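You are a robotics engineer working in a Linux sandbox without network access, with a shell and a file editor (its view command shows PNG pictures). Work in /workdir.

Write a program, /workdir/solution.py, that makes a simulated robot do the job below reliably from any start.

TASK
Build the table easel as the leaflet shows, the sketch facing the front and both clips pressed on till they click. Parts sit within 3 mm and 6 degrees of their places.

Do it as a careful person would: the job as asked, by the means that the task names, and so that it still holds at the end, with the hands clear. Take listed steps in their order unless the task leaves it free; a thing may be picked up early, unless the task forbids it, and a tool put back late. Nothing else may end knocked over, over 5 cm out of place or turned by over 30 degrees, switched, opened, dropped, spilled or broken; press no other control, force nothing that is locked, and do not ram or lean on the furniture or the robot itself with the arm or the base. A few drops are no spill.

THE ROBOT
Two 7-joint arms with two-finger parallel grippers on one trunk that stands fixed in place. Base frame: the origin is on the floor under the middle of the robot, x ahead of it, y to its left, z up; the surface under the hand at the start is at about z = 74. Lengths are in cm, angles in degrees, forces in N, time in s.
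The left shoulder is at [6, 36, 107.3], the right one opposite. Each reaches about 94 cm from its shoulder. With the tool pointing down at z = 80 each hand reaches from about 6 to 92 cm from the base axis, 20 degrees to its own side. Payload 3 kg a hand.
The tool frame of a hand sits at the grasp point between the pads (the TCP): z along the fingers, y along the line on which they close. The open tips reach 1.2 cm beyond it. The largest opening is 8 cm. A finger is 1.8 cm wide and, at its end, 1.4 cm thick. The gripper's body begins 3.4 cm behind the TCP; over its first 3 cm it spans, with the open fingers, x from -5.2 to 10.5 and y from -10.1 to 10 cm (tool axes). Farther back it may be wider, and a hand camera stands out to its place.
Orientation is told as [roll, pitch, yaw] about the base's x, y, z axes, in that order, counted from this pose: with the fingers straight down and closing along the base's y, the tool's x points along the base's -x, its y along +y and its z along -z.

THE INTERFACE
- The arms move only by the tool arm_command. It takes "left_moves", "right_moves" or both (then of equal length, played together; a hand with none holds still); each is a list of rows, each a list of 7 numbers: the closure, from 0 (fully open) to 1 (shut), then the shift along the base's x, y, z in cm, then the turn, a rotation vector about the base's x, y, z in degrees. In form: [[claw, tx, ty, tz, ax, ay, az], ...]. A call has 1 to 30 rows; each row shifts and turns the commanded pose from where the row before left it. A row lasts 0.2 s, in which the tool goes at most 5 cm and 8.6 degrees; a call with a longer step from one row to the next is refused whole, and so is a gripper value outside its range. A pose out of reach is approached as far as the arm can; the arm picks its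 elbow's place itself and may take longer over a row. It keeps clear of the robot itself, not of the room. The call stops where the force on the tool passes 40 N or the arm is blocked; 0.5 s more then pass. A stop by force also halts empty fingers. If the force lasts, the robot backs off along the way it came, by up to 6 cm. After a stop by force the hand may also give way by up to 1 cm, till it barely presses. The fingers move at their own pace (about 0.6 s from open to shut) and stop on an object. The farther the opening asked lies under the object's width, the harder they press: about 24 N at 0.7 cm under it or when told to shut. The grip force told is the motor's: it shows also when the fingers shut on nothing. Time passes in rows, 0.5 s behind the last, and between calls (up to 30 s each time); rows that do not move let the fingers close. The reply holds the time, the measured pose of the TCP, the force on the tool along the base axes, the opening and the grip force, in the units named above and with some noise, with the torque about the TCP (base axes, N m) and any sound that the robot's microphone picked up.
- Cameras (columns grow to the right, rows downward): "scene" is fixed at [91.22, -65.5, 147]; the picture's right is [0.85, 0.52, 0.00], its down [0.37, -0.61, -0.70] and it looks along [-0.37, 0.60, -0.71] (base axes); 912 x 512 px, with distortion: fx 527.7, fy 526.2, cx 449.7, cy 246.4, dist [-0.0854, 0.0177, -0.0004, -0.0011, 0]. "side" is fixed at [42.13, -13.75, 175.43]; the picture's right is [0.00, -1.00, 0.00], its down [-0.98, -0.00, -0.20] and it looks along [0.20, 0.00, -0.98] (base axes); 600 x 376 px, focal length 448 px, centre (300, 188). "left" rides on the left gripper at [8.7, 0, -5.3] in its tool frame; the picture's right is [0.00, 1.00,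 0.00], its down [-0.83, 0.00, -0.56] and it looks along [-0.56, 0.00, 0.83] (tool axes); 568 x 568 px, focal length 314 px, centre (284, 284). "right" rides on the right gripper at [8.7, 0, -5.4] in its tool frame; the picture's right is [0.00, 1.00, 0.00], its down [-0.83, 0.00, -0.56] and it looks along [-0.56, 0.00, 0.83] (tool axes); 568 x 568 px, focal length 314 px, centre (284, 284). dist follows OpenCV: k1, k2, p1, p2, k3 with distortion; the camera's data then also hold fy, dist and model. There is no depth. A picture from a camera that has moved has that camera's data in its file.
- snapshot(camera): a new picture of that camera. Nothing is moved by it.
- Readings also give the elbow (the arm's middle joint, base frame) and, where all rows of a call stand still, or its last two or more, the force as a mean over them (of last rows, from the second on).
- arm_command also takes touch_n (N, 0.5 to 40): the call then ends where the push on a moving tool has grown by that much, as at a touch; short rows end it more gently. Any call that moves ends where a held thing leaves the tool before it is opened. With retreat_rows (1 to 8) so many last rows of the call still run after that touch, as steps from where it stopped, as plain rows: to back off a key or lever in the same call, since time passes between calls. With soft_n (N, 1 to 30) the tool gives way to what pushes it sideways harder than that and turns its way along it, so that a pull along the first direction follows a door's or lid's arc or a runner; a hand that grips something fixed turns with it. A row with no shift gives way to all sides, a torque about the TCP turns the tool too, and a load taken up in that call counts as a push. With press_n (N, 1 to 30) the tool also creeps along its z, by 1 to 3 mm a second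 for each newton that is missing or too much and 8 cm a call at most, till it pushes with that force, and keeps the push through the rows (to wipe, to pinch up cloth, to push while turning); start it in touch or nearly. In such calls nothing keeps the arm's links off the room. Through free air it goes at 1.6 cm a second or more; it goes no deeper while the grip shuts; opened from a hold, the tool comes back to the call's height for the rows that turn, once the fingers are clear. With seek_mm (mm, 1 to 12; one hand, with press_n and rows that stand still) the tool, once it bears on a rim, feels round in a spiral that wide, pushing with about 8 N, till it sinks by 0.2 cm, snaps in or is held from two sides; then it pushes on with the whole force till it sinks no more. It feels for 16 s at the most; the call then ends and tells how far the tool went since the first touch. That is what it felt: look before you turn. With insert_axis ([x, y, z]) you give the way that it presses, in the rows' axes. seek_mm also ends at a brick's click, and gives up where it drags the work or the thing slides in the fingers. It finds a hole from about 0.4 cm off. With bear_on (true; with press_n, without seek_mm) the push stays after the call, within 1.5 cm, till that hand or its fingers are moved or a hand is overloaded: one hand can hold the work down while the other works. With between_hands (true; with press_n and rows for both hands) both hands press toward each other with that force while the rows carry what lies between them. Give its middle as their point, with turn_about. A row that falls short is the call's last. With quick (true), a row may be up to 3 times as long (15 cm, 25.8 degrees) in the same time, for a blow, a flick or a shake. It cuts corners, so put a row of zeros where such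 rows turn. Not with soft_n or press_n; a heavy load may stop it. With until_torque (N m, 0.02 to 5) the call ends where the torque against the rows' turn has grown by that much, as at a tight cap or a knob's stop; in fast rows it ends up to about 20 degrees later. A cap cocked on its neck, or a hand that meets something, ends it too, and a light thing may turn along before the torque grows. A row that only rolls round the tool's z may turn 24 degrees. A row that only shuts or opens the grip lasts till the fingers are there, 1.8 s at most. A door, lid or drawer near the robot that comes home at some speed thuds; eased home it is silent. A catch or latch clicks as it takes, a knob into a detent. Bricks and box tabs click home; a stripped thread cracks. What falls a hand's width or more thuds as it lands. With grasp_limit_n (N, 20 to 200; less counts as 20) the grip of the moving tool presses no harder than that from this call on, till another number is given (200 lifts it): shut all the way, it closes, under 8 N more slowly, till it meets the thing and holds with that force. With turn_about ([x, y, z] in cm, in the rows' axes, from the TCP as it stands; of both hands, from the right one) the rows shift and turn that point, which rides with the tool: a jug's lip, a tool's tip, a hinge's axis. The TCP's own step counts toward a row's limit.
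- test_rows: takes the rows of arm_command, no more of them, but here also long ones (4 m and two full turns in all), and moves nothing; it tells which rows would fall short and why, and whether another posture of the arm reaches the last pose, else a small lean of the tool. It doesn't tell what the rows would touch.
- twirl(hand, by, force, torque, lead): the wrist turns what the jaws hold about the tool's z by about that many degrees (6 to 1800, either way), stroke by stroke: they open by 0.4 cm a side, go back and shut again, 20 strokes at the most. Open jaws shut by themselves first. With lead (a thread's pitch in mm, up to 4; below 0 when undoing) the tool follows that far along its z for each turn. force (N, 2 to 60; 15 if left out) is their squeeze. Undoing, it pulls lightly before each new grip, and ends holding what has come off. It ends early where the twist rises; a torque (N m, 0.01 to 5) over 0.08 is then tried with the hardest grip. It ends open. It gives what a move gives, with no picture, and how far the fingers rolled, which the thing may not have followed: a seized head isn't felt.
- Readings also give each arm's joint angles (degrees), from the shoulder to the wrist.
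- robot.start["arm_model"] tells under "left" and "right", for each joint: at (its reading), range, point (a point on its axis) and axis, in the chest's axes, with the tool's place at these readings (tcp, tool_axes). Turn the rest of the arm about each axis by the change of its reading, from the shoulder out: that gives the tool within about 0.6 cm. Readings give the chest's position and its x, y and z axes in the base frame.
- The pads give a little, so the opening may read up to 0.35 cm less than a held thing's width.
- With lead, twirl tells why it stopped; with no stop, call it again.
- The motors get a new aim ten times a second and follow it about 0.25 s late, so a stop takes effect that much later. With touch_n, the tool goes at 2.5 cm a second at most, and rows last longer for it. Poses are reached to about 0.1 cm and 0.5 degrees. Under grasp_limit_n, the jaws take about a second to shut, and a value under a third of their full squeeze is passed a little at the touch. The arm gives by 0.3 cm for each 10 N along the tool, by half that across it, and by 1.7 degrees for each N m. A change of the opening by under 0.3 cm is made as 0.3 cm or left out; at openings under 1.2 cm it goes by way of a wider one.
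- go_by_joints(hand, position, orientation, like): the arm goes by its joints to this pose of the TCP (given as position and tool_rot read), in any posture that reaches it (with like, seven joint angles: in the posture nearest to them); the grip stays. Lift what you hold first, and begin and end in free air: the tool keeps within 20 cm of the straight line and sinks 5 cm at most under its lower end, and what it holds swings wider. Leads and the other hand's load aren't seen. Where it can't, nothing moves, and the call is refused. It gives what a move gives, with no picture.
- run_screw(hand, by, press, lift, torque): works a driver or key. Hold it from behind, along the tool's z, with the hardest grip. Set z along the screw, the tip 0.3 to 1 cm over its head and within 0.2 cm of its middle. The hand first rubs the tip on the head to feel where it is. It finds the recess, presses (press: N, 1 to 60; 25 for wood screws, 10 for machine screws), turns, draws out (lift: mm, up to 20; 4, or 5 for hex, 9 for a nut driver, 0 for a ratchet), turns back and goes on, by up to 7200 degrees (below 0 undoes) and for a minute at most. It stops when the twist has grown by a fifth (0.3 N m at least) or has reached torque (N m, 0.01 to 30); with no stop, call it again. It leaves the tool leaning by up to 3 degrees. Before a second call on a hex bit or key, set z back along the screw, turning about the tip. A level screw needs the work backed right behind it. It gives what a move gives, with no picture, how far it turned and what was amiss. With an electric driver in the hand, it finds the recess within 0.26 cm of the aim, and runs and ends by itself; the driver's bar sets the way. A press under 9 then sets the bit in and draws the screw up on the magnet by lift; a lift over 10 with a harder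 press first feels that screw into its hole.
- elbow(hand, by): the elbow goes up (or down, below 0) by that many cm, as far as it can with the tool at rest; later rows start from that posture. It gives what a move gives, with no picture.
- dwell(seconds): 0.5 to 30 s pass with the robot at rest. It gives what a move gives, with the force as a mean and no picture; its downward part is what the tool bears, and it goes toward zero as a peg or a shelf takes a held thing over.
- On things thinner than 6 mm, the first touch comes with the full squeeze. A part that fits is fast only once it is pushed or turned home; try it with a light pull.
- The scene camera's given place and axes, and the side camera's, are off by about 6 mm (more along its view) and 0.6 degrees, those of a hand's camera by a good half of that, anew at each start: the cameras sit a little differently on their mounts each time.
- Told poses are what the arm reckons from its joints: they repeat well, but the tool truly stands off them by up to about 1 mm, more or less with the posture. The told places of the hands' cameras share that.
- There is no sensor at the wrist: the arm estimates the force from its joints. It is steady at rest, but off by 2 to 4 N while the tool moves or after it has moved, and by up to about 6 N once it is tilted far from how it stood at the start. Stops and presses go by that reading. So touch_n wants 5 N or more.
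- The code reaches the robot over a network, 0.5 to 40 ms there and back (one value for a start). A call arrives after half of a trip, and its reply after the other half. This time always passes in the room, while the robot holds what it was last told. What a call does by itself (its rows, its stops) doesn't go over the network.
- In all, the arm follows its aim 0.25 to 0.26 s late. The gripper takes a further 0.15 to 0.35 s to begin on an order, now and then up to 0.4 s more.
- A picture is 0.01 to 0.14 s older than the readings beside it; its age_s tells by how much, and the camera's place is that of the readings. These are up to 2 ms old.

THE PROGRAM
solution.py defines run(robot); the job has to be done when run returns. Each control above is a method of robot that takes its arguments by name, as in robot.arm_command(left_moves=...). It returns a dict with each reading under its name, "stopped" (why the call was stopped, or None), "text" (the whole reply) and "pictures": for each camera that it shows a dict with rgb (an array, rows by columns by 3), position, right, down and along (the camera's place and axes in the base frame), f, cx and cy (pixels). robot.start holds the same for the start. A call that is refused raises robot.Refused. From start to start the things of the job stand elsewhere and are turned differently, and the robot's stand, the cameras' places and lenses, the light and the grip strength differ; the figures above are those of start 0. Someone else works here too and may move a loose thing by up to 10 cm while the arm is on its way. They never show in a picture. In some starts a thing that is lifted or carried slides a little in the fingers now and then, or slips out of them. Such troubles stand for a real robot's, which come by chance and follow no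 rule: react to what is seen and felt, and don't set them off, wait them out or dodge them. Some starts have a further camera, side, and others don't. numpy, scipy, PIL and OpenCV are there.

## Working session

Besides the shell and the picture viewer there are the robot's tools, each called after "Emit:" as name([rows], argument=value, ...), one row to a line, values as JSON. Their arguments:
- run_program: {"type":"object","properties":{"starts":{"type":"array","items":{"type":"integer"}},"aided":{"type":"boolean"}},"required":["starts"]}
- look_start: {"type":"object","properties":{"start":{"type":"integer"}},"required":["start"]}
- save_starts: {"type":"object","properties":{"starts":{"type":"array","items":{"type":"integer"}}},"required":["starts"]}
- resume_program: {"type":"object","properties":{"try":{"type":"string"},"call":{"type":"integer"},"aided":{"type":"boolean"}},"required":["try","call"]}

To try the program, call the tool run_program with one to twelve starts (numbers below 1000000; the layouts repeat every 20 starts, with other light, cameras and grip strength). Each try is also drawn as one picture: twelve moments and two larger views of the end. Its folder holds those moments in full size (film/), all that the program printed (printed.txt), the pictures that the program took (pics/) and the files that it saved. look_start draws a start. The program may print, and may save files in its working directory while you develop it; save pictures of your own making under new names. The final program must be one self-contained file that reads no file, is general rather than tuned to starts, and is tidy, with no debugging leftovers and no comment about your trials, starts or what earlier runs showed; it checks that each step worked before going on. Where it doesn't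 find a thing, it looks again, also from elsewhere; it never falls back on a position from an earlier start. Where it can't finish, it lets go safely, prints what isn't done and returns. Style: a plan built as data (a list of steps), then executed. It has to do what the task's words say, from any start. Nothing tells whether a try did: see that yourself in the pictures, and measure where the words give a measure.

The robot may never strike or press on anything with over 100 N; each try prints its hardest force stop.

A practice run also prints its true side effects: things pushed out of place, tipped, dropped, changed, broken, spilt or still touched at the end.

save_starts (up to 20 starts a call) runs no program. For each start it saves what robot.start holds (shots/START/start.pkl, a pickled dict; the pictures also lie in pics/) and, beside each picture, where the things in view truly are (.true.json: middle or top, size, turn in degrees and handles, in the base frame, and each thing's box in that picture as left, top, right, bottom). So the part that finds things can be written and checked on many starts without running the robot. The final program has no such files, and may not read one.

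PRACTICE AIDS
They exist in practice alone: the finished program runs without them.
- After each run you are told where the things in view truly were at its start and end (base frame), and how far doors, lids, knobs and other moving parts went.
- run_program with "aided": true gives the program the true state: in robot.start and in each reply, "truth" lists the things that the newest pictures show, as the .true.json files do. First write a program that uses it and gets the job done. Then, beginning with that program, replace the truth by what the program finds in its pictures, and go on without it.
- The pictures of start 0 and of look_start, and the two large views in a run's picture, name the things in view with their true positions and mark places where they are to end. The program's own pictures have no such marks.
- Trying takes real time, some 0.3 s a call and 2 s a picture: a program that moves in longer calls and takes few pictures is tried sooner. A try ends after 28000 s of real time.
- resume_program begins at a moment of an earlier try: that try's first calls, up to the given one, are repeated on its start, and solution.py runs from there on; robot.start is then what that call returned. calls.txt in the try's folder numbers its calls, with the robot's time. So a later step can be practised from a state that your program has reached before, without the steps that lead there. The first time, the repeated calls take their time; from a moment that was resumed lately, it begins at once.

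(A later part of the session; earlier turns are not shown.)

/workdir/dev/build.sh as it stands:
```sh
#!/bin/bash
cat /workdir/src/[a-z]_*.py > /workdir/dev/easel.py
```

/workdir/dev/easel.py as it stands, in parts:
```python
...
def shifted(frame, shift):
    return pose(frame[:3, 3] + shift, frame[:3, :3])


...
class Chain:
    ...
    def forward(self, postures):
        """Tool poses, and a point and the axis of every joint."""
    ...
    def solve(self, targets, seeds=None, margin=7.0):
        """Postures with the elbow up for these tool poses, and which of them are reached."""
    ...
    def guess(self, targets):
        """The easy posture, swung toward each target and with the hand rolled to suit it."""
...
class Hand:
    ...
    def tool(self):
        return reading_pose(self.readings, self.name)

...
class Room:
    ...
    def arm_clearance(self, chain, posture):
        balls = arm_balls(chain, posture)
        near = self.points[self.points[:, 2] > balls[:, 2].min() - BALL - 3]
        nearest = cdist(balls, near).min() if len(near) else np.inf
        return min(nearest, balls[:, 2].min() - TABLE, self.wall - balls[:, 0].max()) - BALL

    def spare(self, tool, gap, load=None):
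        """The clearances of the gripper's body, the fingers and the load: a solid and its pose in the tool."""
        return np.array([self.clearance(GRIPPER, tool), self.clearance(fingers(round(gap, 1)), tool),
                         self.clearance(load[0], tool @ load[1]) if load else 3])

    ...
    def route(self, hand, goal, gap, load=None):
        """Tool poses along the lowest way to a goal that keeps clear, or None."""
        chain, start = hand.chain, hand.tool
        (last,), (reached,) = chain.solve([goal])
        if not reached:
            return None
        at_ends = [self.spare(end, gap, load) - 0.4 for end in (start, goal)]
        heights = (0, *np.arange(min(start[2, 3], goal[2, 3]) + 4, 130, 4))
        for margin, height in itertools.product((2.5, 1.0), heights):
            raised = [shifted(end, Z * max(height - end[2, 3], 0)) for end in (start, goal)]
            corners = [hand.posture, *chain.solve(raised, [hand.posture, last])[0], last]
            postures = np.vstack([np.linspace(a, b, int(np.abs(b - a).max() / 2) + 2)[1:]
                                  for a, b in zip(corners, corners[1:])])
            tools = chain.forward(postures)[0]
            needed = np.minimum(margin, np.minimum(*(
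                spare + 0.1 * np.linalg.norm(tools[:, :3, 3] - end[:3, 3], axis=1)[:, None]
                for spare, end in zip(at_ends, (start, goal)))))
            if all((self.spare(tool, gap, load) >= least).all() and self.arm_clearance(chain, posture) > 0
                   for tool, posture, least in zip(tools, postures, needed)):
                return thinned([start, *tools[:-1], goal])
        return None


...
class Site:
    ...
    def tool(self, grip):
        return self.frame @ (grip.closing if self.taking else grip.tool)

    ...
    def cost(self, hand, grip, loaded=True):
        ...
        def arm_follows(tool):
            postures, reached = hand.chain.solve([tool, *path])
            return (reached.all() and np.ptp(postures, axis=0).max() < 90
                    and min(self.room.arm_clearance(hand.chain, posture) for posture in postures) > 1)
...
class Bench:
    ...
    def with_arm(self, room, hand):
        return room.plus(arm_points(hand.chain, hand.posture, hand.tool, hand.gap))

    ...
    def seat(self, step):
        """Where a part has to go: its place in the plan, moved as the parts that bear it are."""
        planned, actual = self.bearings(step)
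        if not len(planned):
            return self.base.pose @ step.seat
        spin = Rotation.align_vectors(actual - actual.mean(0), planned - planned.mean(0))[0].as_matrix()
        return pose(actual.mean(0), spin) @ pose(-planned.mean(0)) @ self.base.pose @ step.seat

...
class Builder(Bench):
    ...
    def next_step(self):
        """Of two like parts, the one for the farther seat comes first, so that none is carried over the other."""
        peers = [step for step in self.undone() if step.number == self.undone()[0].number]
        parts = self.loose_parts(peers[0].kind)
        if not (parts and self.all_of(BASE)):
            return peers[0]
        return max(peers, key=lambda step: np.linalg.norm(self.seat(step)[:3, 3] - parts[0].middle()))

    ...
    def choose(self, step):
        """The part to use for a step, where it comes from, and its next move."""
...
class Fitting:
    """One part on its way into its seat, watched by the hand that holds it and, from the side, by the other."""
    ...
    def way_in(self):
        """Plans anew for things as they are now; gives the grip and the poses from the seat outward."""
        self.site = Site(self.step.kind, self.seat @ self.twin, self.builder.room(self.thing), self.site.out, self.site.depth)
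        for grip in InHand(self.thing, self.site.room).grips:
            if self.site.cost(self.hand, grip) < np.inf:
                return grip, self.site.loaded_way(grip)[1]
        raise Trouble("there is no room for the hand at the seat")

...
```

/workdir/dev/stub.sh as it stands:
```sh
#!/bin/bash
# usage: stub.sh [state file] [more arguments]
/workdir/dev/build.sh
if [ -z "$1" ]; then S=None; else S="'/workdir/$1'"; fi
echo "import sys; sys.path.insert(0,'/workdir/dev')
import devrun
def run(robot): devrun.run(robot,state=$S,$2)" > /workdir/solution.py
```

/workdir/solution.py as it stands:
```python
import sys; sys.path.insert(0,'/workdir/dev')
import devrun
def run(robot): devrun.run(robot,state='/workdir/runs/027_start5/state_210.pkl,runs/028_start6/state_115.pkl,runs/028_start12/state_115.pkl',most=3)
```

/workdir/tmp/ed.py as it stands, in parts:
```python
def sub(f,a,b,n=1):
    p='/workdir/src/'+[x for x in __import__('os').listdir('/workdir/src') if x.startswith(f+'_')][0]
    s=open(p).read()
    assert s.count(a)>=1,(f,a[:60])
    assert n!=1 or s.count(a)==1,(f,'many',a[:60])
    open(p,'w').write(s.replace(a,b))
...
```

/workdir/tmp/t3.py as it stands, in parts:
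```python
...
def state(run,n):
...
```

```bash
cd /workdir; cat src/j_work.py src/k_plan.py; cat dev/devrun.py tmp/brief.sh
```

```text
# ---------------------------------------------------------------------------- handling the parts

# Offsets along the easel's x and y that are tried in turn when a part bears on a rim, in steps of its play there.
NUDGES = np.array([(0, 0), (0, 0), (0.8, 0.8), (-0.8, -0.8), (0.8, -0.8), (-0.8, 0.8), (0, 0), (1.6, 0), (0, 1.6),
                   (-1.6, 0), (0, -1.6), (1.6, 1.6), (-1.6, -1.6), (1.6, -1.6), (-1.6, 1.6), (2.7, 2.7), (-2.7, -2.7)])
# How much higher one notch of a bar is held while the other one enters.
TILT = 0.7


class Builder(Bench):
    """Carries out the steps of the plan."""

    def __init__(self, robot):
        super().__init__(robot)
        self.in_work = None

    def next_step(self):
        """Of two like parts, the one for the farther seat comes first, so that none is carried over the other."""
        peers = [step for step in self.undone() if step.number == self.undone()[0].number]
        parts = self.loose_parts(peers[0].kind)
        if not (parts and self.all_of(BASE)):
            return peers[0]
        return max(peers, key=lambda step: np.linalg.norm(self.seat(step)[:3, 3] - parts[0].middle()))

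    def loose_parts(self, kind):
        return [thing for thing in self.all_of(kind) if thing not in self.seated.values()]

    def advance(self, step):
        """Makes the next move of a step: brings its part to the seat, to the other hand or to the table."""
        self.in_work = None
        thing, source, move = self.choose(step)
        self.in_work = thing
        note("way", step.name, move.action, move.hand.name, move.grip.tool[:3, 3], move.grip.width, lean(move.site.tool(move.grip)),
             move.site.frame[:3, 3], move.onward and move.onward.tool[:3, 3])
        self.park(move.hand.partner)
        if move.action == "drag":
            return self.drag(move.hand, thing, move.grip, source, move.site)
        if thing.hand is None:
            self.take(move.hand, thing, move.grip, source)
        if move.action == "hand over":
            self.hand_over(thing, move.site, move.onward)
        elif move.action == "set down":
            self.set_down(thing, move.site)
        else:
            self.put_in(thing, move.site, step)

    def choose(self, step):
        """The part to use for a step, where it comes from, and its next move."""
        held = [thing for thing in self.things if thing.hand]
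        if held and held[0].kind is not step.kind:
            return held[0], None, self.move_aside(held[0])
        parts = held or self.loose_parts(step.kind)
        if not parts:
            raise Trouble(f"the {step.kind.name} is not to be seen")
        seat, out, cases = self.seat(step), self.base.pose[:3, :3] @ step.out, []
        for thing in parts:
            room = self.room(thing)
            source = InHand(thing, room) if held else Site(thing.kind, thing.pose, room, taking=True)
            seats = [Site(step.kind, seat @ twin, room, out, step.rims[0].height + 0.5) for twin in step.kind.twins]
            cases.append((thing, source, self.plans(thing, source, seats)))
        for results in zip(*(plans for _, _, plans in cases)):
            found = [(cost + np.linalg.norm(thing.middle() - seat[:3, 3]) / 12, thing, source, move)
                     for (thing, source, _), moves in zip(cases, results) for cost, move in moves]
            if found:
                return min(found, key=lambda entry: entry[0])[1:]
        raise Trouble(f"no grip leads from where the {step.kind.name} is to its seat")

    def plans(self, thing, source, seats):
        """The first moves of ever more roundabout ways from a source to a seat."""
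        hands, steady = self.hands, thing.kind not in (SIDE, BOARD)
        yield direct(hands, source, seats)
        if steady:
            yield by_way_of(hands, source, seats, self.spots(thing))
        yield from_hand_to_hand(hands, source, seats)
        yield from_hand_to_hand(hands, source, seats, and_back=True)
        if not steady:
            yield by_way_of(hands, source, seats, self.spots(thing))
        if thing.hand is None:
            yield dragged(hands, source, self.bare)
            by_wedge = Site(thing.kind, thing.pose, source.room, taking=True, firm=False)
            yield from_hand_to_hand(hands, by_wedge, seats) or from_hand_to_hand(hands, by_wedge, seats, and_back=True)

    def move_aside(self, thing):
        """The move that brings a part in a hand to a free spot on the table."""
        found = direct(self.hands, InHand(thing, self.room(thing)), self.spots(thing), "set down")
        if not found:
            raise Trouble(f"there is no place to set the {thing.kind.name} down")
        return found[0][1]

    def finish(self):
        """Sets down what is still held and takes the hands clear."""
        for thing in [thing for thing in self.things if thing.hand]:
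            hand = thing.hand
            with contextlib.suppress(Trouble):
                self.set_down(thing, self.move_aside(thing).site)
            if thing.hand:
                with contextlib.suppress(Trouble):
                    hand.move(shifted(hand.tool, (TABLE - hand.tool[2, 3]) * Z), pace=0.5, touch_n=6)
                hand.open_to(thing.grip.width + 1.5)
                self.forget(thing)
                hand.move(hand.tool @ pose(-8 * Z), pace=1, touch_n=15)
        for hand in self.hands:
            with contextlib.suppress(Trouble):
                self.travel(hand, pose((44, 27 * hand.outward, 114), TOOL_DOWN))

    def recover(self):
        """Gets the hands free after a trouble and finds out how things stand."""
        place = None if self.in_work is None else self.in_work.middle()
        for hand in self.hands:
            hand.stay(2)
            if self.held(hand) and not self.holds(hand):
                self.forget(self.held(hand))
                hand.move(shifted(hand.tool, 4 * Z), pace=1, touch_n=15)
        if self.in_work and self.in_work.hand and self.in_work in self.things:
            self.review()
        else:
            self.review(place, self.in_work)

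    # ---- taking and letting go

    def holds(self, hand):
        return abs(hand.gap - self.held(hand).grip.width) < min(0.45, 0.7 * self.held(hand).grip.width)

    def check_hold(self, hand):
        if not self.holds(hand):
            raise Trouble("the part has slipped out")

    def come_up(self, hand, thing, grip, site, freedom=at_rest):
        """Brings a hand before a part and measures the part from there; gives that pose and the one at the part."""
        approach = inverse(site.tool(grip)) @ site.empty_way(grip)[1][-1]
        hand.closure = 1 - site.gap(grip) / WIDEST
        self.travel(hand, site.tool(grip) @ approach)
        if not self.relocate(thing, hand.look(), freedom) or apart(thing.kind, thing.pose, site.frame) > 0.6:
            raise Trouble("the part is not where it was")
        goal = thing.pose @ grip.closing
        hand.move(goal @ approach, goal @ pose((0, 0, -3.5)), pace=3)
        return goal @ approach, goal

    def grasp(self, hand, thing, grip, site, freedom=at_rest):
        before, goal = self.come_up(hand, thing, grip, site, freedom)
        if not hand.move(goal, pace=0.5, touch_n=8, settle=1) and self.relocate(thing, hand.look(), freedom):
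            hand.move(thing.pose @ grip.closing, settle=1)
            if grip.rock > 1:
                hand.open_to(grip.width + 0.1)
            hand.open_to(0)
            note("gripped", hand.gap, hand.readings[hand.name + "_grip_force"], hand.force)
            if abs(hand.gap - grip.width) < (0.3 if grip.rock < 1 else 0.45):
                thing.frame, thing.hand, thing.grip = inverse(grip.tool), hand, grip
                return
            hand.open_to(site.gap(grip))
        hand.move(before, pace=1.5)
        raise Trouble("the fingers did not get round the part")

    def drag(self, hand, thing, press, source, site):
        """Slides a part over the table under the fingertips."""
        before, goal = self.come_up(hand, thing, press, source)
        hand.move(goal, pace=1)
        if hand.move(goal @ pose(1.0 * Z), pace=0.15, touch_n=5):
            end = site.tool(press)
            hand.move(shifted(end, Z * (hand.tool - end)[2, 3]), pace=0.3, press_n=7)
            thing.frame = site.frame
        hand.aim = hand.tool
        hand.move(hand.tool @ inverse(goal) @ before, pace=1.5, settle=1)
        if not self.relocate(thing, hand.look()):
            raise Trouble("the part did not follow the fingers")

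    def take(self, hand, thing, grip, site):
        self.grasp(hand, thing, grip, site)
        shift = hand.tool[:3, 3] - site.tool(grip)[:3, 3]
        lifts = [pose(tool[:3, 3] + shift, hand.tool[:3, :3]) for tool in site.loaded_way(grip)[1]]
        hand.move(lifts[0], pace=0.6)
        hand.move(*lifts[1:], pace=3)

    def measure_hold(self, thing, views):
        self.check_hold(thing.hand)
        down = -thing.hand.tool[2, :3] * (1, 0, 1)
        starts = [np.r_[slide * down, 0, np.radians(tip), 0] for slide, tip in (
            (0, 0), (1.1, 0), (2.2, 0), (3.3, 0), (0, 12), (0, -12), (0, 24), (0, -24))]
        return self.refit(thing, views, in_fingers(thing, 0.05, 0.5), *(in_fingers(thing, 0.5, 5, at) for at in starts))

    def let_go(self, hand, grip, site):
        back = inverse(site.tool(grip)) @ site.empty_way(grip)[1][-1]
        start = hand.aim
        hand.open_to(site.gap(grip))
        hand.move(start @ pose((0, 0, -2.5)), pace=0.8)
        hand.move(start @ back, pace=3, settle=1)

    def set_down(self, thing, site):
        hand, grip = thing.hand, thing.grip
        self.travel(hand, site.loaded_way(grip)[1][-1])
        self.measure_hold(thing, [hand.look()])
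        goal = site.frame @ inverse(thing.frame)
        hand.move(shifted(goal, 1.2 * Z), pace=2)
        hand.move(shifted(goal, -0.2 * Z), pace=0.15, touch_n=6, settle=1)
        thing.hand, thing.frame = None, site.frame
        self.let_go(hand, grip, site)
        if not self.relocate(thing, hand.look()):
            raise Trouble("the part did not stay where it was set down")

    def hand_over(self, thing, site, onward):
        giver, taker, grip = thing.hand, thing.hand.partner, thing.grip
        self.travel(giver, site.tool(grip))
        self.measure_hold(thing, [giver.look()])
        thing.pass_to(None)
        try:
            meeting = Site(thing.kind, thing.pose, self.with_arm(site.room, giver), taking=True)
            if meeting.cost(taker, onward, loaded=False) == np.inf:
                raise Trouble("the hands have no room to meet")
            self.grasp(taker, thing, onward, meeting, loose)
        except Trouble:
            thing.pass_to(giver)
            raise
        self.let_go(giver, grip, Site(thing.kind, site.frame, site.room))
        self.park(giver)

    # ---- putting in

    def put_in(self, thing, site, step):
        hand = thing.hand
        fitting = Fitting(self, thing, step, site)
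        grip, site = fitting.line_up()
        try:
            fitting.feed()
        except Trouble:
            if not (step.press and hand.clicked):
                if self.holds(hand):
                    fitting.draw_out()
                raise
        if step.press:
            self.pressed_on.add(step.name)
            with contextlib.suppress(Trouble):
                fitting.centre()
        thing.pass_to(None)
        self.let_go(hand, grip, site)
        self.check_seat(thing, step, [watcher.look() for watcher in fitting.watchers])

    def check_seat(self, thing, step, views):
        """Makes sure that a part has stayed in its seat after the fingers have left it."""
        self.measure_easel(views)
        seat = self.seat(step)
        support = self.refit(thing, views, in_seat(thing, seat), loose(thing, 0.4, 3))
        note("released", support, to_twist(inverse(seat) @ thing.pose @ nearest_twin(step.kind, thing.pose, seat)) * (1, 1, 1, 57.3, 57.3, 57.3))
        if support < 0.55 or not self.sits(thing, step):
            raise Trouble("the part is not in its seat")
        self.seated[step.name] = thing


class Fitting:
    """One part on its way into its seat, watched by the hand that holds it and, from the side, by the other."""

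    def __init__(self, builder, thing, step, site):
        self.builder, self.thing, self.hand, self.step, self.site = builder, thing, thing.hand, step, site
        self.twin = nearest_twin(step.kind, builder.seat(step), site.frame)
        self.watchers = [self.hand]
        self.seat = self.spread = None

    def measure(self, roughly=False):
        builder, views = self.builder, [watcher.look() for watcher in self.watchers]
        if not builder.measure_easel(views, roughly=roughly):
            raise Trouble("the easel is not where it was")
        builder.measure_hold(self.thing, views)
        builder.measure_easel(views, self.thing)
        self.seat = builder.seat(self.step)
        planned, actual = builder.bearings(self.step)
        along = apply(inverse(builder.base.pose @ self.step.seat), planned)[:, 0]
        self.spread = np.polyfit(along, apply(inverse(self.seat), actual)[:, 0] - along, 1)[0]
        note("at", self.heights(), self.miss(), 12 * self.spread)

    def miss(self):
        part = self.thing.pose @ inverse(self.twin)
        return np.array([apply(inverse(self.seat) @ part, (x, 0, 0))[:2] - (x * (1 + self.spread), 0) for x in self.step.notches])

    def heights(self, tool=None):
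        """How far the part's notches, or its foot, stand above their places."""
        part = (self.hand.tool if tool is None else tool) @ self.thing.frame @ inverse(self.twin)
        feet = np.outer(self.step.notches, X)
        return (apply(part, feet) - apply(self.seat, feet)) @ self.site.out

    def tool_for(self, heights, notch=0.0, nudge=(0, 0)):
        """The tool's pose with the notches at these heights, and the one at x = `notch` just over its bearer."""
        tilt = turn(Y, np.degrees((heights[0] - heights[-1]) / 12))
        aside = self.seat[:3, :2] @ np.add(nudge, (notch * self.spread, 0))
        part = shifted(self.seat @ self.step.entry @ pose(axes=tilt), np.mean(heights) * self.site.out + aside)
        return part @ self.twin @ inverse(self.thing.frame)

    def way_in(self):
        """Plans anew for things as they are now; gives the grip and the poses from the seat outward."""
        self.site = Site(self.step.kind, self.seat @ self.twin, self.builder.room(self.thing), self.site.out, self.site.depth)
        for grip in InHand(self.thing, self.site.room).grips:
            if self.site.cost(self.hand, grip) < np.inf:
                return grip, self.site.loaded_way(grip)[1]
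        raise Trouble("there is no room for the hand at the seat")

    def line_up(self):
        """Brings the part to just over its seat; gives the grip as it is now and the site."""
        self.seat = self.builder.seat(self.step)
        self.builder.travel(self.hand, shifted(self.way_in()[1][-1], 3 * Z))
        self.measure(roughly=True)
        self.post_watcher(self.site.tool(self.way_in()[0]))
        self.measure(roughly=True)
        grip, way = self.way_in()
        self.hand.move(way[-1], pace=1.5)
        if self.hand.move(*reversed(way), pace=0.5, touch_n=10, settle=1):
            self.hand.move(way[-1], pace=0.5, touch_n=20)
            raise Trouble("something is in the way")
        return grip, self.site

    def post_watcher(self, lowest):
        """Brings the free hand to where it sees what the holding hand can't: the part's place along the pads."""
        builder, hand, watcher = self.builder, self.hand, self.hand.partner
        posture = hand.chain.solve([lowest], [hand.posture])[0][0]
        room = builder.with_arm(builder.room(), hand).plus(arm_points(hand.chain, posture, lowest, hand.gap))
        hiders = [(thing.kind.solid, thing.pose) for thing in builder.things if thing is not self.thing]
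        hiders += [(GRIPPER, lowest), (fingers(round(hand.gap, 1)), lowest)]
        points = apply(shifted(self.seat, self.step.rims[-1].height * self.site.out), self.step.kind.outline[::5])
        watcher.closure = 0.0
        for tool in lookouts(watcher, room, hiders, points, lowest[:3, 0]):
            with contextlib.suppress(Trouble):
                builder.travel(watcher, tool)
                watcher.stay()
                self.watchers.append(watcher)
                note("watcher", apply(inverse(self.seat), (tool @ watcher.mount)[:3, 3]), lean(tool))
                return

    def feed(self):
        """Takes the part past the rims of its seat one by one, and then home."""
        step, tries = self.step, Counter()
        self.hand.clicked = False
        while not (step.press and self.hand.clicked):
            self.measure()
            ahead = [rim for rim in step.rims for height in self.heights() if height > rim.height - 0.15]
            if tries[0] and self.heights().max() < 0.15 and not step.press:
                break
            if tries[len(ahead)] == (len(NUDGES) if ahead else 4):
                raise Trouble("the part does not go in")
            if ahead:
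                self.pass_rim(ahead[0], NUDGES[tries[len(ahead)]] * ahead[0].play + (0, ahead[0].aside))
            else:
                self.push_home()
            tries[len(ahead)] += 1

    def pass_rim(self, rim, nudge):
        """Lowers the part a little way past a rim. A bar is tilted, so as to enter one notch at a time."""
        hand, notches = self.hand, np.array(self.step.notches)
        outside = self.heights() > rim.height - 0.15
        first = np.where(outside, self.heights(self.seat @ self.twin @ self.thing.grip.tool), np.inf).argmin()
        floor = max([other.height + 0.3 for other in self.step.rims if other.height < rim.height], default=0)
        roof = min([other.height - 0.3 for other in self.step.rims if other.height > rim.height], default=np.inf)

        def tool_at(over):
            height = rim.height + over
            heights = np.where(outside, min(height + TILT, roof), np.clip(height - TILT, floor, rim.height - 0.3))
            heights[first] = height
            return self.tool_for(heights, notches[first], nudge)

        note("rim", rim.height, first, nudge)
        if self.heights()[first] < rim.height + 0.4:
            hand.move(tool_at(0.6), pace=0.3, touch_n=15)
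        for over in (0.5, 0.2, -0.35):
            touched = hand.creep(tool_at(over))
            if touched:
                break
        note("down", over, touched, self.heights(), self.miss(), hand.force)

    def push_home(self):
        """Takes the part right down. A rail or the ledge brings the sides upright on the way."""
        hand, level = self.hand, np.ones(len(self.step.notches))
        sway = -self.off_centre() * (len(level) > 1), 0
        if not hand.creep(self.tool_for(0.25 * level, nudge=sway)):
            hand.creep(self.tool_for(-0.25 * level, nudge=sway), touch_n=9)
        note("home", 0, self.heights(), self.miss(), hand.force, sway)
        for force in self.step.press:
            if not hand.clicked:
                hand.stay(12, press_n=force, insert_axis=[float(v) for v in -self.site.out])
                note("pressed", force, hand.clicked, self.heights(), self.miss(), hand.force)
        if self.step.press and not hand.clicked:
            hand.move(self.tool_for((self.step.rims[-1].height + 0.6) * level), pace=0.3, touch_n=15)

    def off_centre(self):
        """How far the seat stands to the right of its place in the plan."""
        return (inverse(self.builder.base.pose @ self.step.seat) @ self.seat)[0, 3]

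    def centre(self):
        """Pressing can push the board aside: slides it back to the middle by the clip that is now fast on it."""
        self.hand.stay(2)
        self.hand.aim = self.hand.tool
        for _ in range(3):
            self.measure()
            note("centre", self.off_centre())
            if abs(self.off_centre()) < 0.08:
                return
            self.hand.creep(shifted(self.hand.tool, -self.off_centre() * self.seat[:3, 0]))

    def draw_out(self):
        """Takes the part out of its seat again, held level so that it lifts nothing with it."""
        level = np.ones(len(self.step.notches))
        for height in (self.heights().max(), self.step.rims[0].height + 1.5):
            self.hand.move(self.tool_for(height * level), pace=0.2, touch_n=15)


# ---------------------------------------------------------------------------- the plan

# number: that of the leaflet's step; seat: the part's pose in the base's frame; notches: where along its length
# it bears; out: the way in which it comes out of its seat; entry: how it is held off its seat while it goes in;
# press: the forces that are tried in turn till it clicks.
Step = namedtuple("Step", "number name kind seat rims notches out entry press", defaults=[(0,), Z, np.eye(4), ()])
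# A height over the seat at which the part can catch, its play there along x and y, and how far back it is held.
Rim = namedtuple("Rim", "height play aside", defaults=[0.0])

LEAN = turn(X, -18.6)
BOARD_SEAT = pose((-2.5, -2.66, 5.4), LEAN) @ pose((0, -0.3, 0))
SOCKET_RIMS = [Rim(1.2, (0.06, 0.06))]
# A rail first catches the loose sides' prongs in its notches, and only then drops into theirs.
RAIL_RIMS = [Rim(2.8, (0.06, 0), aside=0.25), Rim(1.4, (0.02, 0.05))]
CLIP_RIMS = [Rim(1.4, (0.03, 0.07)), Rim(0.5, (0.13, 0))]
PLAN = [
    Step(2, "left side", SIDE, pose((-8.5, 0, 0.8)), SOCKET_RIMS),
    Step(2, "right side", SIDE, pose((3.5, 0, 0.8)), SOCKET_RIMS),
    Step(3, "low rail", RAIL, pose((-2.5, 4.8, 2.6)), RAIL_RIMS, (-6, 6)),
    Step(4, "top rail", RAIL, pose((-2.5, 2.2, 13.0)), RAIL_RIMS, (-6, 6)),
    Step(5, "ledge", LEDGE, pose((-2.5, -3.95, 3.8)), [Rim(0.6, (0.08, 0.08))], (-6, 6)),
    Step(6, "board", BOARD, BOARD_SEAT, [Rim(0.7, (0, 0.1))], entry=pose((0, -0.04, 0), turn(X, 0.7))),
    Step(7, "left clip", CLIP, BOARD_SEAT @ pose((-5.5, 0, 13.6)), CLIP_RIMS, out=LEAN @ Z, press=(18, 30)),
    Step(7, "right clip", CLIP, BOARD_SEAT @ pose((5.5, 0, 13.6)), CLIP_RIMS, out=LEAN @ Z, press=(18, 30)),
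    Step(8, "cup", CUP, pose((9.2, 3.0, 0.8)), SOCKET_RIMS),
]
MOST_MOVES = 12


def note(*a):
    pass


def run(robot):
    builder, moves = Builder(robot), Counter()

    def attempt(work, *arguments):
        try:
            work(*arguments)
        except Trouble as trouble:
            print(f"Looking again, because {trouble}.")
            note("TROUBLE", trouble)
            with contextlib.suppress(Trouble):
                builder.recover()

    attempt(builder.survey)
    while builder.undone() and moves[builder.undone()[0].name] < MOST_MOVES:
        moves[builder.undone()[0].name] += 1
        attempt(builder.advance, builder.next_step())
        if not builder.undone():
            attempt(builder.review)
    builder.finish()
    left = ", ".join(step.name for step in builder.undone())
    print(f"Not done: {left}." if left else "The easel is built.")
import sys,time,traceback,pickle,glob; sys.path.insert(0,'/workdir/dev')
import easel, numpy as np
from spy import Spy
def fmt(a):
    if isinstance(a,np.ndarray): return '['+' '.join(fmt(x) for x in a)+']'
    if isinstance(a,(float,np.floating)):
        s=f'{a:.2f}'.rstrip('0').rstrip('.'); return '0' if s in('-0','') else s
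    if isinstance(a,(tuple,list)): return '('+' '.join(fmt(x) for x in a)+')'
    return str(a)
KINDS={k.name:k for k in easel.KIT}
class P(pickle.Pickler):
    def persistent_id(s,o):
        if isinstance(o,easel.Kind): return o.name
        if isinstance(o,Spy): return 'robot'
        if isinstance(o,easel.View): return 'none'
class U(pickle.Unpickler):
    def persistent_load(s,p): return s.robot if p=='robot' else None if p=='none' else KINDS[p]
def load_state(path,robot=None):
    u=U(open(path,'rb')); u.robot=robot; n,b=u.load()
    b.hands[0].partner,b.hands[1].partner=b.hands[::-1]
    for h in b.hands: h.clicked=False
    b.__dict__.setdefault('pressed_on',set())
    return n,b
class Done(BaseException): pass
def run(robot,f=None,state=None,until=None,most=999):
    if state and ',' in state:
        def gap(path):
            r=load_state('/workdir/'+path.replace('/workdir/',''))[1].hands[0].readings
            return np.abs(np.subtract(r['left_position'],robot.start['left_position'])).sum()+abs(r['t']-robot.start['t'])
        state='/workdir/'+min(state.split(','),key=gap).replace('/workdir/','')
    robot=Spy(robot); log=open('log.txt','w'); t0=time.time()
    easel.print=lambda *a:(note('PRINT',*a),a[0].startswith('Look') or print(*a))
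    def note(*a):
        log.write(f'{robot.n} {robot.last["t"]:.0f}s '+' '.join(fmt(x) for x in a)+'\n'); log.flush()
    easel.note=note
    do=easel.Builder.advance; count=[]
    def logged(self,step,*a):
        self.hands[0].readings.pop('pictures',None)
        count.append(1)
        if step.name==until or len(count)>most: raise Done
        note('====',step.name); P(open(f'state_{robot.n}.pkl','wb')).dump((robot.n,self)); robot.builder=self
        return do(self,step,*a)
    easel.Builder.advance=logged
    if state:
        robot.n,b=load_state(state,robot)
        robot.last.update(b.hands[0].readings)
        for t in b.things: t.frame=easel.rigid(t.frame)
        def init(self,r): self.__dict__.update(b.__dict__)
        easel.Builder.__init__=init
        survey=easel.Builder.survey; first=[1]
        easel.Builder.survey=lambda self,*a:(first.pop() if first else survey(self,*a))
    try: (f or easel.run)(robot)
    except Done: pass
    except Exception: note(traceback.format_exc()); print(traceback.format_exc()[-300:])
    finally:
        note('real',time.time()-t0); robot.save()
#!/bin/bash
# usage: brief.sh NNN
for d in /workdir/runs/$1_start*; do echo "--- $(basename $d)"; python3 - $d/log.txt <<'P'
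import sys,re
out=[];cur=None
for l in open(sys.argv[1]):
    w=l.split()
    if len(w)<3 or not w[0].isdigit():
        if re.match(r'\S*(Error|Trouble|Refused)',l): out.append('EXC '+l.strip()[:150])
        continue
    if w[2]=='====': out.append('| '+w[0]+':'+''.join(x[0] for x in w[3:-1])+w[-1][:5])
    elif w[2]=='down': out.append('x' if w[4]=='True' else 'v')
    elif w[2]=='home': out.append('h'+l.split('[')[1].split(']')[0].replace(' ',','))
    elif w[2]=='pressed': out.append('p'+w[3]+w[4][0])
    elif w[2]=='refit': out.append('r')
    elif w[2]=='TROUBLE': out.append('!'+w[0]+'<'+' '.join(w[3:]).replace('stopped in row','row').replace('; the commanded pose is now the measured one','')[:60]+'>')
    elif w[2]=='heard': out.append('~'+' '.join(w[3:])[:30])
    elif w[2]=='PRINT' and w[3]!='Looking': out.append('** '+' '.join(w[3:]))
    elif w[2]=='real': out.append('END '+w[1]+' real '+w[3])
print(' '.join(out))
P
done
```

```bash
cd /workdir; cat tmp/u2.py tmp/t3.py; grep -n "way\|TROUBLE\|====" runs/028_start10/log.txt | tail -22 | cut -c1-200; ls runs | tail -20; nproc
```

```text
import sys,time; sys.path.insert(0,'/workdir/tmp')
from t3 import *
def show(run,n,drop=None):
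    b,view=state(run,n); t0=time.time()
    if drop: drop(b)
    step=b.next_step()
    try:
        t,src,m=b.choose(step)
        print(run,step.name,t.middle().round(1),m.action,m.hand.name,m.grip.tool[:3,3].round(1),round(lean(m.site.tool(m.grip))),apply(m.site.frame,t.kind.solid.middle).round(1),yaw_of(m.site.frame@inverse(t.pose)),m.onward and (m.onward.tool[:3,3].round(1),round(lean(m.site.tool(m.onward)))),round(time.time()-t0))
    except Trouble as e: print(run,step.name,e,round(time.time()-t0))
if __name__=='__main__':
  if len(sys.argv)>1:
    for a in sys.argv[1:]: show('runs/'+a.split(':')[0],int(a.split(':')[1]))
  else:
    for run,n in [('runs/028_start3',111),('runs/027_start5',210),('runs/028_start6',115),('runs/028_start12',115)]: show(run,n)
    show('runs/028_start3',111,lambda b:b.forget(b.all_of(RAIL)[0]))
import sys; sys.path.insert(0,'/workdir/dev')
from tools import *
import devrun
def state(run,n):
    _,b=devrun.load_state(f'{run}/state_{n}.pkl')
    d=pickle.load(open(run+'/spy.pkl','rb')); H={h.name:h for h in b.hands}; V={}
    for p in d['pics']:
        p=dict(p); p['rgb']=cv2.imdecode(p['rgb'],1); V[p['call']]=(p,H[p['arm']])
    def view(c):
        for n_,name,k,o in d['calls']:
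            if n_<c and name!='snapshot': b.hands[0].readings.update(o)
        if c not in V: return None
        return View(V[c][0],V[c][1])
    return b,view
163:204 307s way ledge left [-8.3 0 1.5] 2.9 30.12 [53.75 9.24 77.83] None
164:204 307s PRINT Looking again, because there is no clear way for the left hand.
165:204 307s TROUBLE there is no clear way for the left hand
172:215 324s ==== ledge
173:215 324s way ledge left [-8.3 0 1.5] 2.9 30.26 [53.69 9.28 77.83] None
174:216 328s PRINT Looking again, because there is no clear way for the left hand.
175:216 328s TROUBLE there is no clear way for the left hand
182:226 343s ==== ledge
183:226 343s way ledge left [-8.3 0 1.5] 2.9 30.26 [53.7 9.23 77.83] None
184:227 347s PRINT Looking again, because there is no clear way for the left hand.
185:227 347s TROUBLE there is no clear way for the left hand
192:237 361s ==== ledge
193:237 361s way ledge left [-8.3 0 1.5] 2.9 30.31 [53.7 9.26 77.84] None
246:289 433s TROUBLE the part is not in its seat
256:317 480s ==== board
257:317 480s way board right [0 0 13.3] 0.6 19.67 [52.78 8.86 79.53] None
283:353 530s ==== left clip
284:353 530s way left clip right [0 0 2] 1.3 20.17 [51.19 1.85 92.39] None
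361:457 644s ==== right clip
362:457 644s way right clip left [0 0 2] 1.3 19.05 [46.76 12.01 92.4] None
406:519 718s ==== cup
407:519 718s way cup left [0 -1.1 4.6] 3.6 14.88 [42.68 17.18 74.89] None
027_start4
027_start5
028_start0
028_start10
028_start11
028_start12
028_start14
028_start15
028_start16
028_start3
028_start6
028_start7
028_start8
028_start9
029_start18
029_start19
030_start3
031_start5
032_start6
033_start12
2
```

```bash
cd /workdir; dev/build.sh; cat > tmp/v1.py <<'E'
import sys,time; sys.path.insert(0,'/workdir/tmp')
from t3 import *
np.set_printoptions(precision=1,suppress=True,linewidth=150)
b,view=state('runs/028_start10',215)
step=b.next_step(); t,src,m=b.choose(step); print(m.action,m.hand.name)
hand=m.hand
f=Fitting(b,t,step,m.site); f.seat=b.seat(step)
goal=shifted(f.way_in()[1][-1],3*Z)
print('start',hand.tool[:3,3],hand.tool[:3,2],hand.posture); print('goal',goal[:3,3],goal[:3,2])
room=b.with_arm(b.room(t),hand.partner); load=(t.kind.solid,t.frame)
chain=hand.chain; start=hand.tool
(last,),(reached,)=chain.solve([goal]); print(last,reached)
print(room.spare(start,hand.gap,load),room.spare(goal,hand.gap,load))
for height in (0,104,112,120,128):
    raised = [shifted(end, Z * max(height - end[2, 3], 0)) for end in (start, goal)]
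    sol=chain.solve(raised, [hand.posture, last])
    corners = [hand.posture, *sol[0], last]
    postures = np.vstack([np.linspace(a, b_, int(np.abs(b_ - a).max() / 2) + 2)[1:] for a, b_ in zip(corners, corners[1:])])
    tools = chain.forward(postures)[0]
    sp=np.array([[*room.spare(x,hand.gap,load),room.arm_clearance(chain,p)] for x,p in zip(tools,postures)])
    print(height,sol[1],sp.min(0),sp.argmin(0),len(sp),tools[sp[:,2].argmin()][:3,3])
print(room.route(hand,goal,hand.gap,load) is not None)
E
python3 tmp/v1.py; sed -n 150,200p runs/028_start10/log.txt | cut -c1-220
```

```text
put in left
start [ 36.  56. 113.] [ 0. -0. -1.] [ -9.  -38.6 -20.5 143.6 -13.   73.5 -21.6]
goal [58.5 -1.8 90.3] [-0.2  0.5 -0.9]
[  38.1   45.8    2.7   72.8  -14.8   89.2 -202.3] False
[3. 3. 3.] [0.9 3.  2.4]
0 [ True False] [ 0.9  3.   2.4 -3.4] [96  0 96 94] 97 [58.5 -1.8 90.3]
104 [ True False] [-1.   3.   2.4 -5.4] [ 97   0 105 103] 106 [58.5 -1.8 90.3]
112 [ True False] [-1.7  3.   2.4 -5.8] [101   0 113 110] 114 [58.5 -1.8 90.3]
120 [ True False] [-2.7  2.   2.4 -6.4] [115 112 131 128] 132 [58.5 -1.8 90.3]
128 [ True False] [-3.2  3.   2.4 -6.1] [122   0 136 128] 137 [58.5 -1.8 90.3]
False
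176 252s measure si 0.92/140 si 0.87/274 ra 0.97/233 ba 0.80/440 ra 0.95/126 [-0.02 0 -0.02]
176 252s at [0.12 0.04] [[-0.07 0.01] [-0.08 -0.01]] 0.02
181 256s measure si 0.89/159 si 0.89/168 ra 0.97/181 ba 0.80/497 [-0.05 0.05 -0.01]
181 256s released 0.97 [-0.05 -0.02 0.05 -0.71 0.26 -0.01]
181 256s ==== ledge
181 256s way ledge right [8.3 0 1.8] 2.9 7.5 [44 0.63 90.48] [-8.3 0 1.5]
184 278s relocate ledge 0.89 0.85 243 [-0.04 0.05 0.01] [0.03 -0.02 0.08]
187 281s relocate ledge 0.56 0.71 70 [-0.04 0.04 0] [0.02 -0.01 -0.3]
189 284s gripped 2.9 26.5 [-1.4 -1.7 -1.3]
195 294s relocate ledge 0.91 0.73 157 [0.18 -0.05 0.08] [-0.26 -0.64 -0.06]
198 297s relocate ledge 0.95 0.88 98 [-0.14 -0.08 0.05] [-0.01 0.36 -0.58]
200 299s gripped 2.9 27.1 [-0.9 -0.1 -2.3]
204 307s ==== ledge
204 307s way ledge left [-8.3 0 1.5] 2.9 30.12 [53.75 9.24 77.83] None
204 307s PRINT Looking again, because there is no clear way for the left hand.
204 307s TROUBLE there is no clear way for the left hand
215 324s measure si 0.85/204 si 0.75/12 ra 0.93/176 ra 0.69/65 ba 0.92/487 [0.04 0.01 0.02]
215 324s review (base (0.92 487)) (rack (0 0)) (holder (0.92 695)) (side (0.75 12)) (side (0.85 204)) (board (0.92 490)) (clip (0.99 92)) (clip (0.97 98)) (rail (0.69 65)) (rail (0.93 175)) (cup (0.89 118))
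215 324s   seated left side [-0.01 0.05 0 -0.04 0.07 -0.11]
215 324s   seated right side [-0.01 -0.02 0 0.04 -1.03 -0.05]
215 324s   seated low rail [0.01 -0.02 -0.01 0.25 -0.05 -0.38]
215 324s   seated top rail [-0.02 0.03 0 -0.1 -0.01 -0.17]
215 324s ==== ledge
215 324s way ledge left [-8.3 0 1.5] 2.9 30.26 [53.69 9.28 77.83] None
216 328s PRINT Looking again, because there is no clear way for the left hand.
216 328s TROUBLE there is no clear way for the left hand
226 343s measure si 0.85/193 si 0.67/12 ra 0.91/174 ra 0.72/67 ba 0.88/490 [0.02 0.01 0.03]
226 343s review (base (0.88 489)) (rack (0 0)) (holder (0.92 697)) (side (0.67 12)) (side (0.85 190)) (board (0.91 497)) (clip (0.99 92)) (clip (0.97 98)) (rail (0.73 67)) (rail (0.9 174)) (cup (0.92 115))
226 343s   seated left side [-0.02 0.05 0.01 -0.06 0.15 -0.12]
226 343s   seated right side [-0.01 -0.02 0 0.07 -1.21 -0.05]
226 343s   seated low rail [0.02 -0.03 -0.01 0.17 -0.06 -0.34]
226 343s   seated top rail [-0.01 0.03 0 -0.13 0.03 -0.16]
226 343s ==== ledge
226 343s way ledge left [-8.3 0 1.5] 2.9 30.26 [53.7 9.23 77.83] None
227 347s PRINT Looking again, because there is no clear way for the left hand.
227 347s TROUBLE there is no clear way for the left hand
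237 361s measure si 0.87/208 si 0.75/12 ra 0.90/175 ra 0.69/67 ba 0.90/485 [0.03 0.01 0.03]
237 361s review (base (0.9 486)) (rack (0 0)) (holder (0.92 689)) (side (0.75 12)) (side (0.87 208)) (board (0.91 489)) (clip (0.99 92)) (clip (0.94 98)) (rail (0.69 67)) (rail (0.9 182)) (cup (0.93 123))
237 361s   seated left side [-0.01 0.05 0 -0.06 0.16 -0.15]
237 361s   seated right side [-0.01 0 -0.01 -0.01 -1.15 -0.05]
237 361s   seated low rail [0.01 -0.03 -0.01 0.22 -0.03 -0.37]
237 361s   seated top rail [-0.01 0.04 0 -0.11 0.04 -0.17]
237 361s ==== ledge
237 361s way ledge left [-8.3 0 1.5] 2.9 30.31 [53.7 9.26 77.84] None
241 376s measure si 0.89/195 si 0.89/27 ra 0.96/46 ra 0.92/52 ba 0.62/250
241 376s refit ledge 0.68 (0.87 93) [0.19 0.01 0] [0.26 3.74 -0.16]
241 376s measure si 0.89/196 si 0.89/27 ra 0.96/46 ra 0.92/52 ba 0.63/250 le 0.86/93
241 376s at [10.85 10.05] [[-3.91 0.05] [-3.81 0.07]] -0.13
242 376s measure si 0.89/195 si 0.92/26 ra 0.93/46 ra 0.81/52 ba 0.67/249
242 376s measure si 0.88/195 si 0.92/26 ra 0.93/46 ra 0.81/52 ba 0.67/249 le 0.88/94
242 376s at [10.86 10.04] [[-3.93 0.04] [-3.85 0.08]] -0.11
```

```bash
cd /workdir; cat tmp/ed.py; cat > tmp/e.py <<'E'
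import sys; sys.path.insert(0,'/workdir/tmp')
from ed import *
sub('g',"(last,), (reached,) = chain.solve([goal])","(last,), (reached,) = chain.solve([goal], margin=2.0)")
sub('g',"corners = [hand.posture, *chain.solve(raised, [hand.posture, last])[0], last]","corners = [hand.posture, *chain.solve(raised, [hand.posture, last], margin=2.0)[0], last]")
sub('h',"postures, reached = hand.chain.solve([tool, *path])","postures, reached = hand.chain.solve([tool, *path], margin=5.0)")
E
python3 tmp/e.py; dev/build.sh; python3 tmp/v1.py | tail -1; python3 - <<'E'
import pickle
s=pickle.load(open('/workdir/shots/0/start.pkl','rb'))
print(s['arm_model']['left']['range']); print(s['arm_model']['right']['range'])
E
dev/stub.sh; cat solution.py
```

```text
def sub(f,a,b,n=1):
    p='/workdir/src/'+[x for x in __import__('os').listdir('/workdir/src') if x.startswith(f+'_')][0]
    s=open(p).read()
    assert s.count(a)>=1,(f,a[:60])
    assert n!=1 or s.count(a)==1,(f,'many',a[:60])
    open(p,'w').write(s.replace(a,b))
def between(f,a,b,new):
    p='/workdir/src/'+[x for x in __import__('os').listdir('/workdir/src') if x.startswith(f+'_')][0]
    s=open(p).read()
    assert s.count(a)==1,(f,a[:60],s.count(a))
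    i=s.index(a); j=len(s) if b is None else s.index(b,i+1)
    open(p,'w').write(s[:i]+new+s[j:])
False
[[-164.0, 164.0], [-99.0, 99.0], [-164.0, 164.0], [6.0, 174.0], [-164.0, 164.0], [-33.0, 179.0], [-209.0, 119.0]]
[[-164.0, 164.0], [-99.0, 99.0], [-164.0, 164.0], [6.0, 174.0], [-164.0, 164.0], [-33.0, 179.0], [-209.0, 119.0]]
import sys; sys.path.insert(0,'/workdir/dev')
import devrun
def run(robot): devrun.run(robot,state=None,)
```

```bash
cd /workdir; sed -i 's/chain.solve(\[goal\])/chain.solve([goal],margin=2)/; s/\[hand.posture, last\])/[hand.posture, last],margin=2)/' tmp/v1.py; cat >> tmp/v1.py <<'E'
w=f.way_in(); print([x[:3,3] for x in w[1]]); print(chain.solve([m.site.tool(m.grip),*w[1],goal],margin=5))
print(chain.guess(np.array([m.site.tool(m.grip),*w[1],goal])))
E
python3 tmp/v1.py
```

```text
put in left
start [ 36.  56. 113.] [ 0. -0. -1.] [ -9.  -38.6 -20.5 143.6 -13.   73.5 -21.6]
goal [58.5 -1.8 90.3] [-0.2  0.5 -0.9]
[  40.9   45.8   -1.4   72.9  -12.2   88.7 -203.7] True
[3. 3. 3.] [0.9 3.  2.4]
0 [ True  True] [ 0.9  3.   2.4 -3.5] [93  0 93 91] 94 [58.5 -1.8 90.3]
104 [ True  True] [-1.   3.   2.4 -5.5] [ 94   0 102 100] 103 [58.5 -1.8 90.3]
112 [ True False] [-1.7  3.   2.4 -5.9] [102   0 114 111] 115 [58.5 -1.8 90.3]
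120 [ True False] [-2.3  3.   2.4 -6.3] [114   0 131 127] 132 [58.5 -1.8 90.3]
128 [ True False] [-3.1  3.   2.4 -6.2] [122   0 137 129] 138 [58.5 -1.8 90.3]
False
[array([57. ,  1.6, 80.8]), array([58.5, -1.8, 87.3])]
(array([[  39.9,   49. ,   -2.3,   84.7,  -12.8,   73.7, -202.1],
       [  39.9,   47.4,   -2.2,   85.1,  -12.9,   74.9, -202.3],
       [  41. ,   48. ,   -1.6,   73.5,  -12.1,   85.9, -203.3],
       [  40.8,   45.8,   -1.3,   72.9,  -12.3,   88.7, -203.7]]), array([ True,  True,  True,  True]))
[[  38.4   10.     0.   115.     0.    55.  -208.3]
 [  38.4   10.     0.   115.     0.    55.  -208.3]
 [  39.8   10.     0.   115.     0.    55.  -206.9]
 [  39.8   10.     0.   115.     0.    55.  -206.9]]
```

```bash
cd /workdir; sed -i "s/^step=b.next_step()/view(217); step=b.next_step()/" tmp/v1.py; python3 tmp/v1.py | sed -n 6,11p
```

```text
0 [ True  True] [ 2.4  3.   2.4 13. ] [93  0 93 84] 94 [58.5 -1.8 90.3]
104 [ True  True] [ 2.4  3.   2.4 14. ] [102   0 102 102] 103 [58.5 -1.8 90.3]
112 [ True False] [ 2.4  3.   2.4 14. ] [114   0 114 114] 115 [58.5 -1.8 90.3]
120 [ True False] [ 2.4  3.   2.4 14. ] [131   0 131 131] 132 [58.5 -1.8 90.3]
128 [ True False] [ 2.4  3.   2.4 14. ] [137   0 137 137] 138 [58.5 -1.8 90.3]
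True
```

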